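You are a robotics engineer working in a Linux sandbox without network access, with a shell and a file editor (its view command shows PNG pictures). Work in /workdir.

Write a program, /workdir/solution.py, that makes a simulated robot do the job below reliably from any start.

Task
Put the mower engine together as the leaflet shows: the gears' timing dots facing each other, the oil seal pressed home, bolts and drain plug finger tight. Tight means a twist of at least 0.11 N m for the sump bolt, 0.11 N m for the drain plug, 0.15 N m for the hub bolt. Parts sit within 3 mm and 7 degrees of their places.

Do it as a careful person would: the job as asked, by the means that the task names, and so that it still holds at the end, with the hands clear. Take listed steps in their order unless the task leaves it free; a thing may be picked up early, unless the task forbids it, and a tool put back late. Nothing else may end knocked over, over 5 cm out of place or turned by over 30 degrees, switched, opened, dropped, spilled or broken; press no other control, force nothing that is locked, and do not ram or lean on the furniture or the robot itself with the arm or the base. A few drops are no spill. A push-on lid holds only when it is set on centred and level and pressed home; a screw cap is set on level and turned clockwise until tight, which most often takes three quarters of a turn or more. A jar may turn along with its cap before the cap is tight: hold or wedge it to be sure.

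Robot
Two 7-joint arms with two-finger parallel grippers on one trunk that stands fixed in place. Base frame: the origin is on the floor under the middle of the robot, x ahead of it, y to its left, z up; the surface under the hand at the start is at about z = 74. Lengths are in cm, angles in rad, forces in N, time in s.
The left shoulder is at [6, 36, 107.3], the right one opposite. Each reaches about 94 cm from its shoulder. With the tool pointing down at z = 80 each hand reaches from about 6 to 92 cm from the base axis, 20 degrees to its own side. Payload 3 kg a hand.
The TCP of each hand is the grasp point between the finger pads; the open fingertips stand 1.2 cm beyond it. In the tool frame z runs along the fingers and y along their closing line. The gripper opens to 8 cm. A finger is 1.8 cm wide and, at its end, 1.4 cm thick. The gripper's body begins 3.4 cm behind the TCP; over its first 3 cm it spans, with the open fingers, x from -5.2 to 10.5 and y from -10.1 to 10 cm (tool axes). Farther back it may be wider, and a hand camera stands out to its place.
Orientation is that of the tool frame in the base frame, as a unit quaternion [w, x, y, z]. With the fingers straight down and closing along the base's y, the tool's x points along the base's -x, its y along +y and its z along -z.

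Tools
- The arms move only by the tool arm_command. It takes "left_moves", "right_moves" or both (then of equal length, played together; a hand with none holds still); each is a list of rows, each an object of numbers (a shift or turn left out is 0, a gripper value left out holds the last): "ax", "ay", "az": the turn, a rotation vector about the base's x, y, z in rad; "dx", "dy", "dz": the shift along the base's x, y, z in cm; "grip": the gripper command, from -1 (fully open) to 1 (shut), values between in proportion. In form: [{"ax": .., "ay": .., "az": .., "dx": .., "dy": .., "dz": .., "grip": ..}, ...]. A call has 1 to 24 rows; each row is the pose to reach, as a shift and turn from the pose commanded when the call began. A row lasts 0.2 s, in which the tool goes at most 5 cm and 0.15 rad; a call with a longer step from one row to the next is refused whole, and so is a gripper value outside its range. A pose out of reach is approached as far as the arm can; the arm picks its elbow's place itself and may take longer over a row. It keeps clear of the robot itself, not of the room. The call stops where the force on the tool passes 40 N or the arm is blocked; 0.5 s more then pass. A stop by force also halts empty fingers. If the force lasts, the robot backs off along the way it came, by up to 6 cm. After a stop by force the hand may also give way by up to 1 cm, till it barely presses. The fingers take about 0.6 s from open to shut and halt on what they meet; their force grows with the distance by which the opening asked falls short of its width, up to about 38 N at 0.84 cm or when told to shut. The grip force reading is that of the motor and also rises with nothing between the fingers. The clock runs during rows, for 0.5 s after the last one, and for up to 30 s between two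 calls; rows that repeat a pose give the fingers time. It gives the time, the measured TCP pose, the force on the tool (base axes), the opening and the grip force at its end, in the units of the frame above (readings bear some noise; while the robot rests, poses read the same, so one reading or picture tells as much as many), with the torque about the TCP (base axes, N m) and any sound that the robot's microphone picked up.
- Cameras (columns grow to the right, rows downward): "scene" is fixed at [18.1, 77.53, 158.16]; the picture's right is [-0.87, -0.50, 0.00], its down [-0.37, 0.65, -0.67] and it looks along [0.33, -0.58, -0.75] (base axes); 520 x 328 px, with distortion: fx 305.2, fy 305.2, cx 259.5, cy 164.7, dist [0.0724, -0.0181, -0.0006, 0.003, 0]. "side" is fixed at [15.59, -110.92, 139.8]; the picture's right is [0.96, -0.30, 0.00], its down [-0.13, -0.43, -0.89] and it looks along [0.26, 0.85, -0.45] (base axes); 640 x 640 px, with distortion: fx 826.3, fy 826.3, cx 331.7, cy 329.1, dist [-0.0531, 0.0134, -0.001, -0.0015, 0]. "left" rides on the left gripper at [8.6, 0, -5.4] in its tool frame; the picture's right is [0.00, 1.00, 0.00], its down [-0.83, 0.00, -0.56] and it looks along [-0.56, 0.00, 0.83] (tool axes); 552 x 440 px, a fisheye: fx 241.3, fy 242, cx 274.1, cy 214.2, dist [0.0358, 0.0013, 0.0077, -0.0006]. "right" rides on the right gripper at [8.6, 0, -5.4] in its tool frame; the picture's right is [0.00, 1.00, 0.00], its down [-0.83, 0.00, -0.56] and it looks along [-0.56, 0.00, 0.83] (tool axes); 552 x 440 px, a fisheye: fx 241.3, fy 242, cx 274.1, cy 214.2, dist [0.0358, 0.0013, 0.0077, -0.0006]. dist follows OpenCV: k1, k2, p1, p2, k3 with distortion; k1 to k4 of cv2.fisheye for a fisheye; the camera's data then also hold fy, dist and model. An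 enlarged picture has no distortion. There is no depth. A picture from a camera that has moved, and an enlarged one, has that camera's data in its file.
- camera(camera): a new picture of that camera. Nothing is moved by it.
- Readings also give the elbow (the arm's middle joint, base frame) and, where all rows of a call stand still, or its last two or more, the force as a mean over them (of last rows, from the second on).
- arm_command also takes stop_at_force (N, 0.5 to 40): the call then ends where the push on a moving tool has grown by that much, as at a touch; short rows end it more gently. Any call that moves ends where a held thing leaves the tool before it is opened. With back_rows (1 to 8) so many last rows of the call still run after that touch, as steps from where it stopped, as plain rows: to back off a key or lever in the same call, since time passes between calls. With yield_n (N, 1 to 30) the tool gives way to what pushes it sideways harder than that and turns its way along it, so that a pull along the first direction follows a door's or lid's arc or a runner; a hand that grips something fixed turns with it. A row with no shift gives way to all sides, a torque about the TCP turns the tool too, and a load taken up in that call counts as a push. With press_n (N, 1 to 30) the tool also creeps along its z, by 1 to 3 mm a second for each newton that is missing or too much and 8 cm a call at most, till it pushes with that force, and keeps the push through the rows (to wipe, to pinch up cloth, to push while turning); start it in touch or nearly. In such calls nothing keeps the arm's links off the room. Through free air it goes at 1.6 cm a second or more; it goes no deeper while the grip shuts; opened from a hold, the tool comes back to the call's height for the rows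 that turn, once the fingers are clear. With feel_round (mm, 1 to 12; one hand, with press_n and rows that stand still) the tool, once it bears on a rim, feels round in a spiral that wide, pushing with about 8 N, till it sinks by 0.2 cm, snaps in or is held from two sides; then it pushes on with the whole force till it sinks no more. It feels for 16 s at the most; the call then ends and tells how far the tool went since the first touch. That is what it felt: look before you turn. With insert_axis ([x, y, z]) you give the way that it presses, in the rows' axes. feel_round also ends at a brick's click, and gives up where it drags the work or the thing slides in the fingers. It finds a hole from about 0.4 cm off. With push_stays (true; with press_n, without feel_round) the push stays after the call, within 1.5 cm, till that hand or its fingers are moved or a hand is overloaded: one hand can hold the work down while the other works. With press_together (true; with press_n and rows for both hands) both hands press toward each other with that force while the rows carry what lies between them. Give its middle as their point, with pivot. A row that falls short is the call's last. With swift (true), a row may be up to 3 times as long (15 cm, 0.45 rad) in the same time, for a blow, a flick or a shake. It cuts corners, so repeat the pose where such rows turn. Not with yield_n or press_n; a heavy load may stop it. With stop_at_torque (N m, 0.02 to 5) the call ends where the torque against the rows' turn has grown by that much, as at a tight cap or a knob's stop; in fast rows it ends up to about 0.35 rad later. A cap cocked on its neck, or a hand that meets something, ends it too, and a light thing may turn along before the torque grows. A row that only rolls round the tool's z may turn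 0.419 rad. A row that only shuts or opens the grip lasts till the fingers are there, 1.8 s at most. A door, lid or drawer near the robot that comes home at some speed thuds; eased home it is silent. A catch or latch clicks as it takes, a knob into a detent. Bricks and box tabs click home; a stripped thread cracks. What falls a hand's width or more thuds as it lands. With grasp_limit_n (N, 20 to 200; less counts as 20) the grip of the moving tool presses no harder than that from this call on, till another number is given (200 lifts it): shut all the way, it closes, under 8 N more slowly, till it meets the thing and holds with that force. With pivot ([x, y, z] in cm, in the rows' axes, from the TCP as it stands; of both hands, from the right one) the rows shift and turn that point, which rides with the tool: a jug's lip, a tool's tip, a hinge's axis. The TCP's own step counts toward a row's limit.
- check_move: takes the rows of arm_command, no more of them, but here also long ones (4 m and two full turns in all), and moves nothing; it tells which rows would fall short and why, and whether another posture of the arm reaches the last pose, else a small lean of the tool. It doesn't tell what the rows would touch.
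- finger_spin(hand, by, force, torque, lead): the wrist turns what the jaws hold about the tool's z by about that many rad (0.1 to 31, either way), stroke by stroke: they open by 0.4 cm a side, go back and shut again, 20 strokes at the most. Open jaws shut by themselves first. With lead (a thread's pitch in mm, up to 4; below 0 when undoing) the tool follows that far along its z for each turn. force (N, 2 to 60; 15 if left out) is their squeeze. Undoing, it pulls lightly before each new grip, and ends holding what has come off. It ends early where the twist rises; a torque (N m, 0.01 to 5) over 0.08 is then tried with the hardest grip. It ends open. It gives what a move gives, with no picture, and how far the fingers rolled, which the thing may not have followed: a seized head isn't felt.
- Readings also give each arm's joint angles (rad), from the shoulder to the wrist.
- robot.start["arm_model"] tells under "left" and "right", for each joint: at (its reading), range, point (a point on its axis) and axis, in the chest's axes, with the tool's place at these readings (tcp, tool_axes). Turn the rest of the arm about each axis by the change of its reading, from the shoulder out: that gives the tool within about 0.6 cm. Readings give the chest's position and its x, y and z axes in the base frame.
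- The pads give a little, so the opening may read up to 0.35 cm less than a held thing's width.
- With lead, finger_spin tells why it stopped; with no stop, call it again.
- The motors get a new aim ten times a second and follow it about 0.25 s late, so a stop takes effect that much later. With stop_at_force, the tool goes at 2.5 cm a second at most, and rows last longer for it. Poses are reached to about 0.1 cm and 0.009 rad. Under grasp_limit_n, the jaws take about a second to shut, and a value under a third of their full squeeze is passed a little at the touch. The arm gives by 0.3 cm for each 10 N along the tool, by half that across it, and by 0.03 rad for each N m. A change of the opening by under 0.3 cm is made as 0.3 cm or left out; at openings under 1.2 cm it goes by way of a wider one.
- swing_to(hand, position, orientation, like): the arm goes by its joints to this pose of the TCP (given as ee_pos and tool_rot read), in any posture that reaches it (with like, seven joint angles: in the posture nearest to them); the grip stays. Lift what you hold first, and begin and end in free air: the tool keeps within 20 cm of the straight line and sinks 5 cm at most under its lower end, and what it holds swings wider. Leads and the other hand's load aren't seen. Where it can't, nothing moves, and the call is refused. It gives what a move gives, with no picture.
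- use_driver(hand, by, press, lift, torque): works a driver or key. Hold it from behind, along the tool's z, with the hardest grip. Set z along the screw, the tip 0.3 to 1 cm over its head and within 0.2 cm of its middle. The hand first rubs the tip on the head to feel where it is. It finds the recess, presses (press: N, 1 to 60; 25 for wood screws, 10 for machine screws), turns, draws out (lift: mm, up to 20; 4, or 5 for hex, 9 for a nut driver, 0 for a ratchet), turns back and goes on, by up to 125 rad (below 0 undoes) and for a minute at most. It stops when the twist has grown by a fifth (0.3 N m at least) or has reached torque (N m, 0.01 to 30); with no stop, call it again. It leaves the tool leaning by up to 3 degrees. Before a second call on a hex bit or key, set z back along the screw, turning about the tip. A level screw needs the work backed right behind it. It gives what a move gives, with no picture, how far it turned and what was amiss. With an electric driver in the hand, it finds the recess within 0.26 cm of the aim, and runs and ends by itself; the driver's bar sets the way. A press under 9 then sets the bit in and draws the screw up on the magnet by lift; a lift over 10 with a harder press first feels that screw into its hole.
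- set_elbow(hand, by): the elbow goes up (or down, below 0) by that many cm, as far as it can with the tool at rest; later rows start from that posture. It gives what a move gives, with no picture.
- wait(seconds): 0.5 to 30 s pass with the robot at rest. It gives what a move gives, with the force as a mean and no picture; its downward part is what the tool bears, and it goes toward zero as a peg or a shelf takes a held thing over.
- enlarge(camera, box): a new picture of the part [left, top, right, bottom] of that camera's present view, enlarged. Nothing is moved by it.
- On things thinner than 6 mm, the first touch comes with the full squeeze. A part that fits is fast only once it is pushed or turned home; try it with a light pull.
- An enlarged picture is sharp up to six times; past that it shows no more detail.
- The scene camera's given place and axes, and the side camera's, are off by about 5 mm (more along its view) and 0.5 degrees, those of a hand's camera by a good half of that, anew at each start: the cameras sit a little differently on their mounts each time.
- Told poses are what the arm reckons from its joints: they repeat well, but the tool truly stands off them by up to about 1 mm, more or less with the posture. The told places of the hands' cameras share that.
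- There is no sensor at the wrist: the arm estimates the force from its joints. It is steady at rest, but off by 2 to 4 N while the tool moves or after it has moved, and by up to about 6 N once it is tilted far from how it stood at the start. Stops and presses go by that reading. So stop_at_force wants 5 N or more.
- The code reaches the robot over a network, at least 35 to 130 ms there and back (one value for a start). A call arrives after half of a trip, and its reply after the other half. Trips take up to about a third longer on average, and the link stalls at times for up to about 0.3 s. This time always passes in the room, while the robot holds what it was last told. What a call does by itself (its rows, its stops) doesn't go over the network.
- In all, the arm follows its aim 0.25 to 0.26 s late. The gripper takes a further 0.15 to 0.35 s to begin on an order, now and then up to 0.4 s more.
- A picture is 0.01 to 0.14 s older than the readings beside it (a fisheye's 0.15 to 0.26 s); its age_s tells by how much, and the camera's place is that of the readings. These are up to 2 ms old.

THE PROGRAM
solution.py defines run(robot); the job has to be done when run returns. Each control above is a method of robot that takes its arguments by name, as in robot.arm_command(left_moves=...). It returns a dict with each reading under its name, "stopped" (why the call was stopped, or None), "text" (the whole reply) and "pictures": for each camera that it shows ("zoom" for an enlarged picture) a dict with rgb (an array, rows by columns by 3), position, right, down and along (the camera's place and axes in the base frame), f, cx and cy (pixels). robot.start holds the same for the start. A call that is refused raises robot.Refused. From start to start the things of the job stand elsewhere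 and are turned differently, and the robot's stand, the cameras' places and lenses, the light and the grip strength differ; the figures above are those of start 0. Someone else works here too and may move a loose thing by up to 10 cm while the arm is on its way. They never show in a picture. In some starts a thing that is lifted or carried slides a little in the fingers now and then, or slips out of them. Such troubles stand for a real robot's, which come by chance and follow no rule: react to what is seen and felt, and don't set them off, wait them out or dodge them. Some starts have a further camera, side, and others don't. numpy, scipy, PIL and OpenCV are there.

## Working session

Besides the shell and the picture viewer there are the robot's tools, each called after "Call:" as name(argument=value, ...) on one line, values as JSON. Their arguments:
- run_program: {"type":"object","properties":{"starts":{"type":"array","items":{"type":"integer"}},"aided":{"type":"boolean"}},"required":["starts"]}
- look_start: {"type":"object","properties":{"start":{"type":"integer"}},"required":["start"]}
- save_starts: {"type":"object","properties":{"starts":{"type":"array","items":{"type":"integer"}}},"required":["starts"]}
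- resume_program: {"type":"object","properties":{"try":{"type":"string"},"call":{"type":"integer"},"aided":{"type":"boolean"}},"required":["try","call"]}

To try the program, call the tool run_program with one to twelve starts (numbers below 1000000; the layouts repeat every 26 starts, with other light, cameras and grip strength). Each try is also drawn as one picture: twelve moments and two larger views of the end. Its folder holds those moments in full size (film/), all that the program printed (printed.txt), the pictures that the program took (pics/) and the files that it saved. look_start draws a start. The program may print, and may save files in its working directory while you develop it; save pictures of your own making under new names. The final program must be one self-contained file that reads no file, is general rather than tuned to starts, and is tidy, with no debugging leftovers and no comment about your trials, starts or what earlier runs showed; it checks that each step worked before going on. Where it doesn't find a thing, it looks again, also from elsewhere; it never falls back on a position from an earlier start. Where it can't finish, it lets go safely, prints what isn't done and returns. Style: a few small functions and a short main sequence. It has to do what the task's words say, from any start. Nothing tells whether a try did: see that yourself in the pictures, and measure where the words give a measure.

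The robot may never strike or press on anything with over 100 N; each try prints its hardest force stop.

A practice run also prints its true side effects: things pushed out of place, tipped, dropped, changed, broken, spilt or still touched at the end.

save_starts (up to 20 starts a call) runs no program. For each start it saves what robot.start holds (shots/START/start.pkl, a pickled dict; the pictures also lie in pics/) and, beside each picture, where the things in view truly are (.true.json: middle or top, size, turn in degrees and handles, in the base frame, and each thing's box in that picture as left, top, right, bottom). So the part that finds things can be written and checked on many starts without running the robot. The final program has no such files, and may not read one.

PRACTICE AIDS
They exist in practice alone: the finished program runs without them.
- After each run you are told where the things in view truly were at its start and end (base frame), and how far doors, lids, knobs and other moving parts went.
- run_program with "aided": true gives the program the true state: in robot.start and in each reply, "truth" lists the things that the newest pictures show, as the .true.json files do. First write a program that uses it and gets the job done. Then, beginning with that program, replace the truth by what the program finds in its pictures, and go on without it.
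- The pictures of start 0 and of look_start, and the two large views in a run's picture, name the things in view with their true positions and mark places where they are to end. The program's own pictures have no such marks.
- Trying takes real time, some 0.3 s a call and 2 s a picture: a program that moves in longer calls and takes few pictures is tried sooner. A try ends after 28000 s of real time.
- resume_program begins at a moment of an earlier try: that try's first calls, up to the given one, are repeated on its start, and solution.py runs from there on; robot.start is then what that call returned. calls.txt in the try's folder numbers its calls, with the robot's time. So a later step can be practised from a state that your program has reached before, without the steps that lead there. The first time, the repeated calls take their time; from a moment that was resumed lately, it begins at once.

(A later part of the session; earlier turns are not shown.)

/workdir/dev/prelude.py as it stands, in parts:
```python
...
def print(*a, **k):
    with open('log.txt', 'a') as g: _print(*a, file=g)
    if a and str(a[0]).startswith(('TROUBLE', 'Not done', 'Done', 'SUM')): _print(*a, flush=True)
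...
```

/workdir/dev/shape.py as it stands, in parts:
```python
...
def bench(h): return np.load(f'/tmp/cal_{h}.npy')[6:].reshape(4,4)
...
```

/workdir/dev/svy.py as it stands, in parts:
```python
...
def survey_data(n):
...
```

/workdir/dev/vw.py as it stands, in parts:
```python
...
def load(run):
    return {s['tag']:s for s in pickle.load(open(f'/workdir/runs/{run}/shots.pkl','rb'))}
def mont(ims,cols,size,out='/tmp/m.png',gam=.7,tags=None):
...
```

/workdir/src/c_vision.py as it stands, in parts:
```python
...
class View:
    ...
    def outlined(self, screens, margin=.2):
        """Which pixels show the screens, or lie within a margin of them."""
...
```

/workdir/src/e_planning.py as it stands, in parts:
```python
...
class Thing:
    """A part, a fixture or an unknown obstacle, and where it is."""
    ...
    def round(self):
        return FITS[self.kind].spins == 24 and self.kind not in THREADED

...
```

View /tmp/m.png

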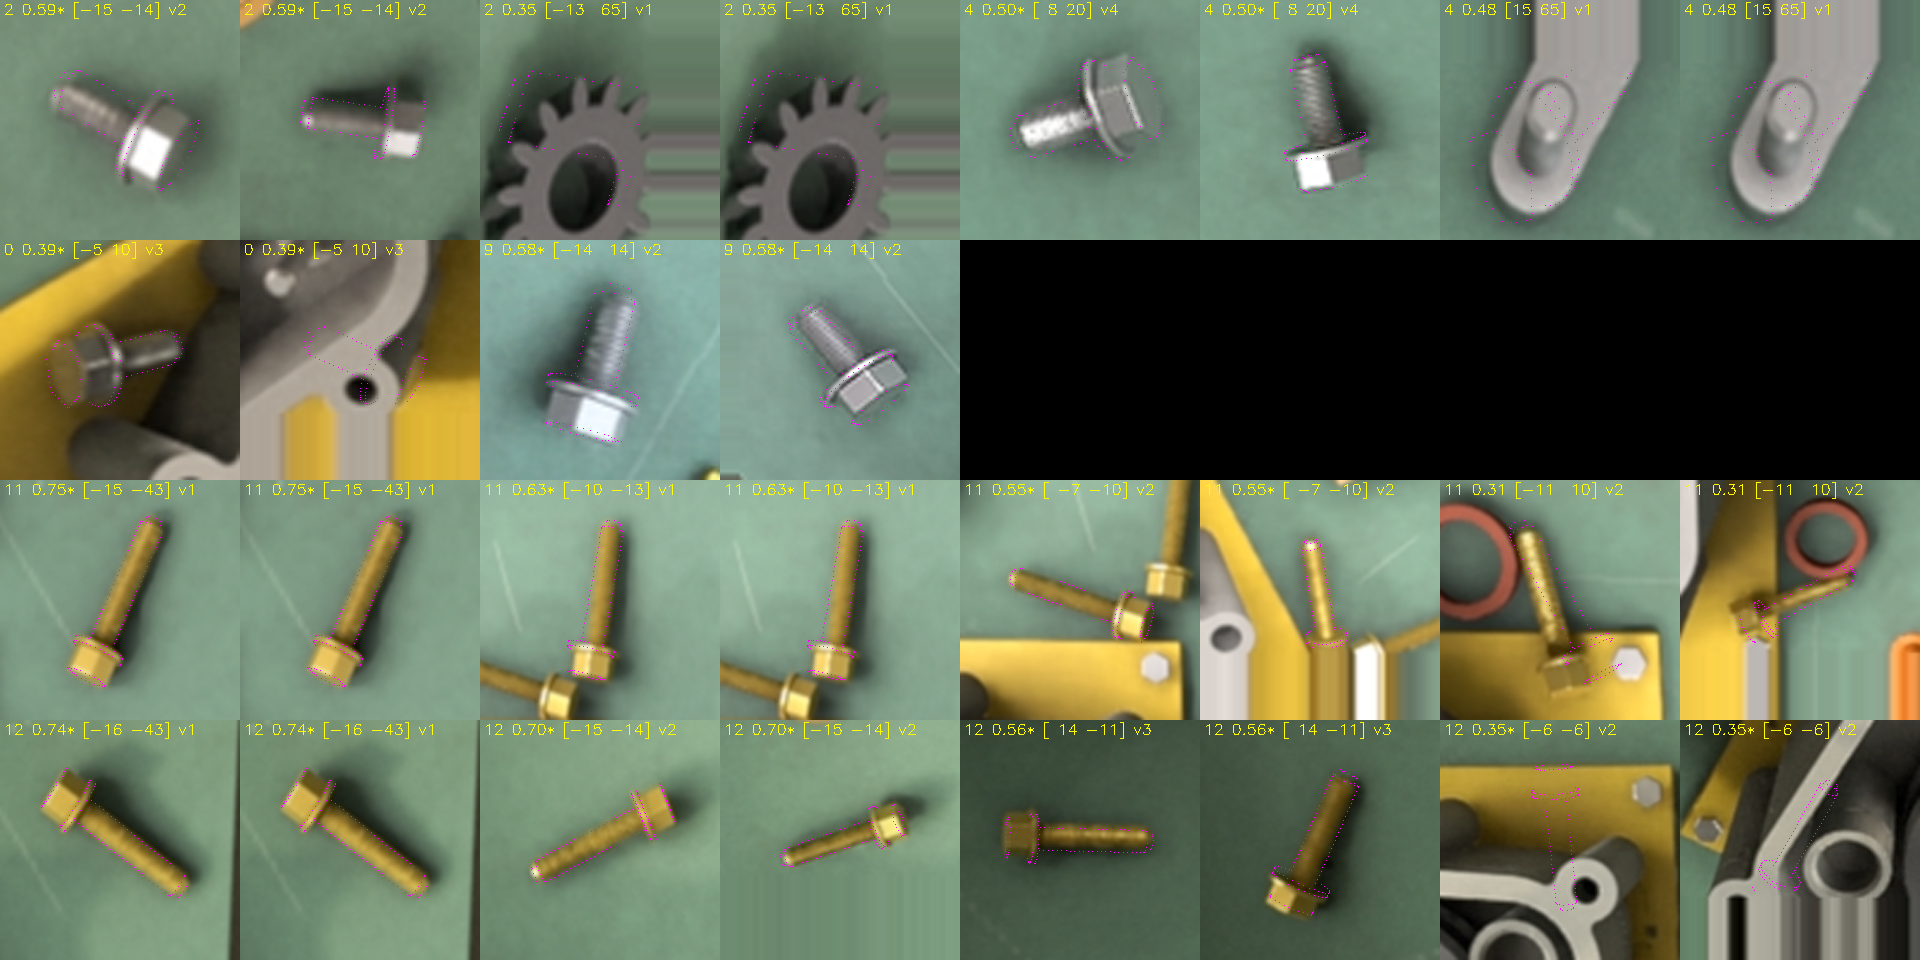

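```bash
cd /workdir && cat > /tmp/d.py <<'E'
from svy import *
n=int(sys.argv[1]); sc,vs,T=survey_data(n); things=[Thing(k,F,LEAFLET if k=='leaflet' else None) for k,F in pickle.load(open(f'/tmp/things{n}.pkl','rb'))]
ims=[]
for v in [vs[int(k)] for k in sys.argv[2]]:
    im=v.rgb.copy()
    for th in things:
        m=v.outlined([(th.model,th.frame)]).astype('u1'); cv2.drawContours(im,cv2.findContours(m,cv2.RETR_LIST,1)[0],-1,(255,0,255),1)
    ims.append(im)
mont(ims,4,460,gam=.9)
L=pickle.load(open(f'/tmp/logs{n}.pkl','rb'))['sump bolt']
print([(round(s,2),np.round(Thing('sump bolt',F).middle-sc.bench[:3,3],1).tolist()) for s,F,_ in L])
E
dev/r /tmp/d.py 12 2345
```

```text
[(np.float64(0.74), [-16.2, -43.5, 0.7]), (np.float64(0.7), [-14.6, -13.6, 0.7]), (np.float64(0.56), [14.5, -11.1, 0.7]), (np.float64(0.35), [-6.0, -5.8, 1.2]), (np.float64(0.32), [-1.8, -14.2, 0.7]), (np.float64(0.28), [-9.9, -5.6, 1.2])]
```

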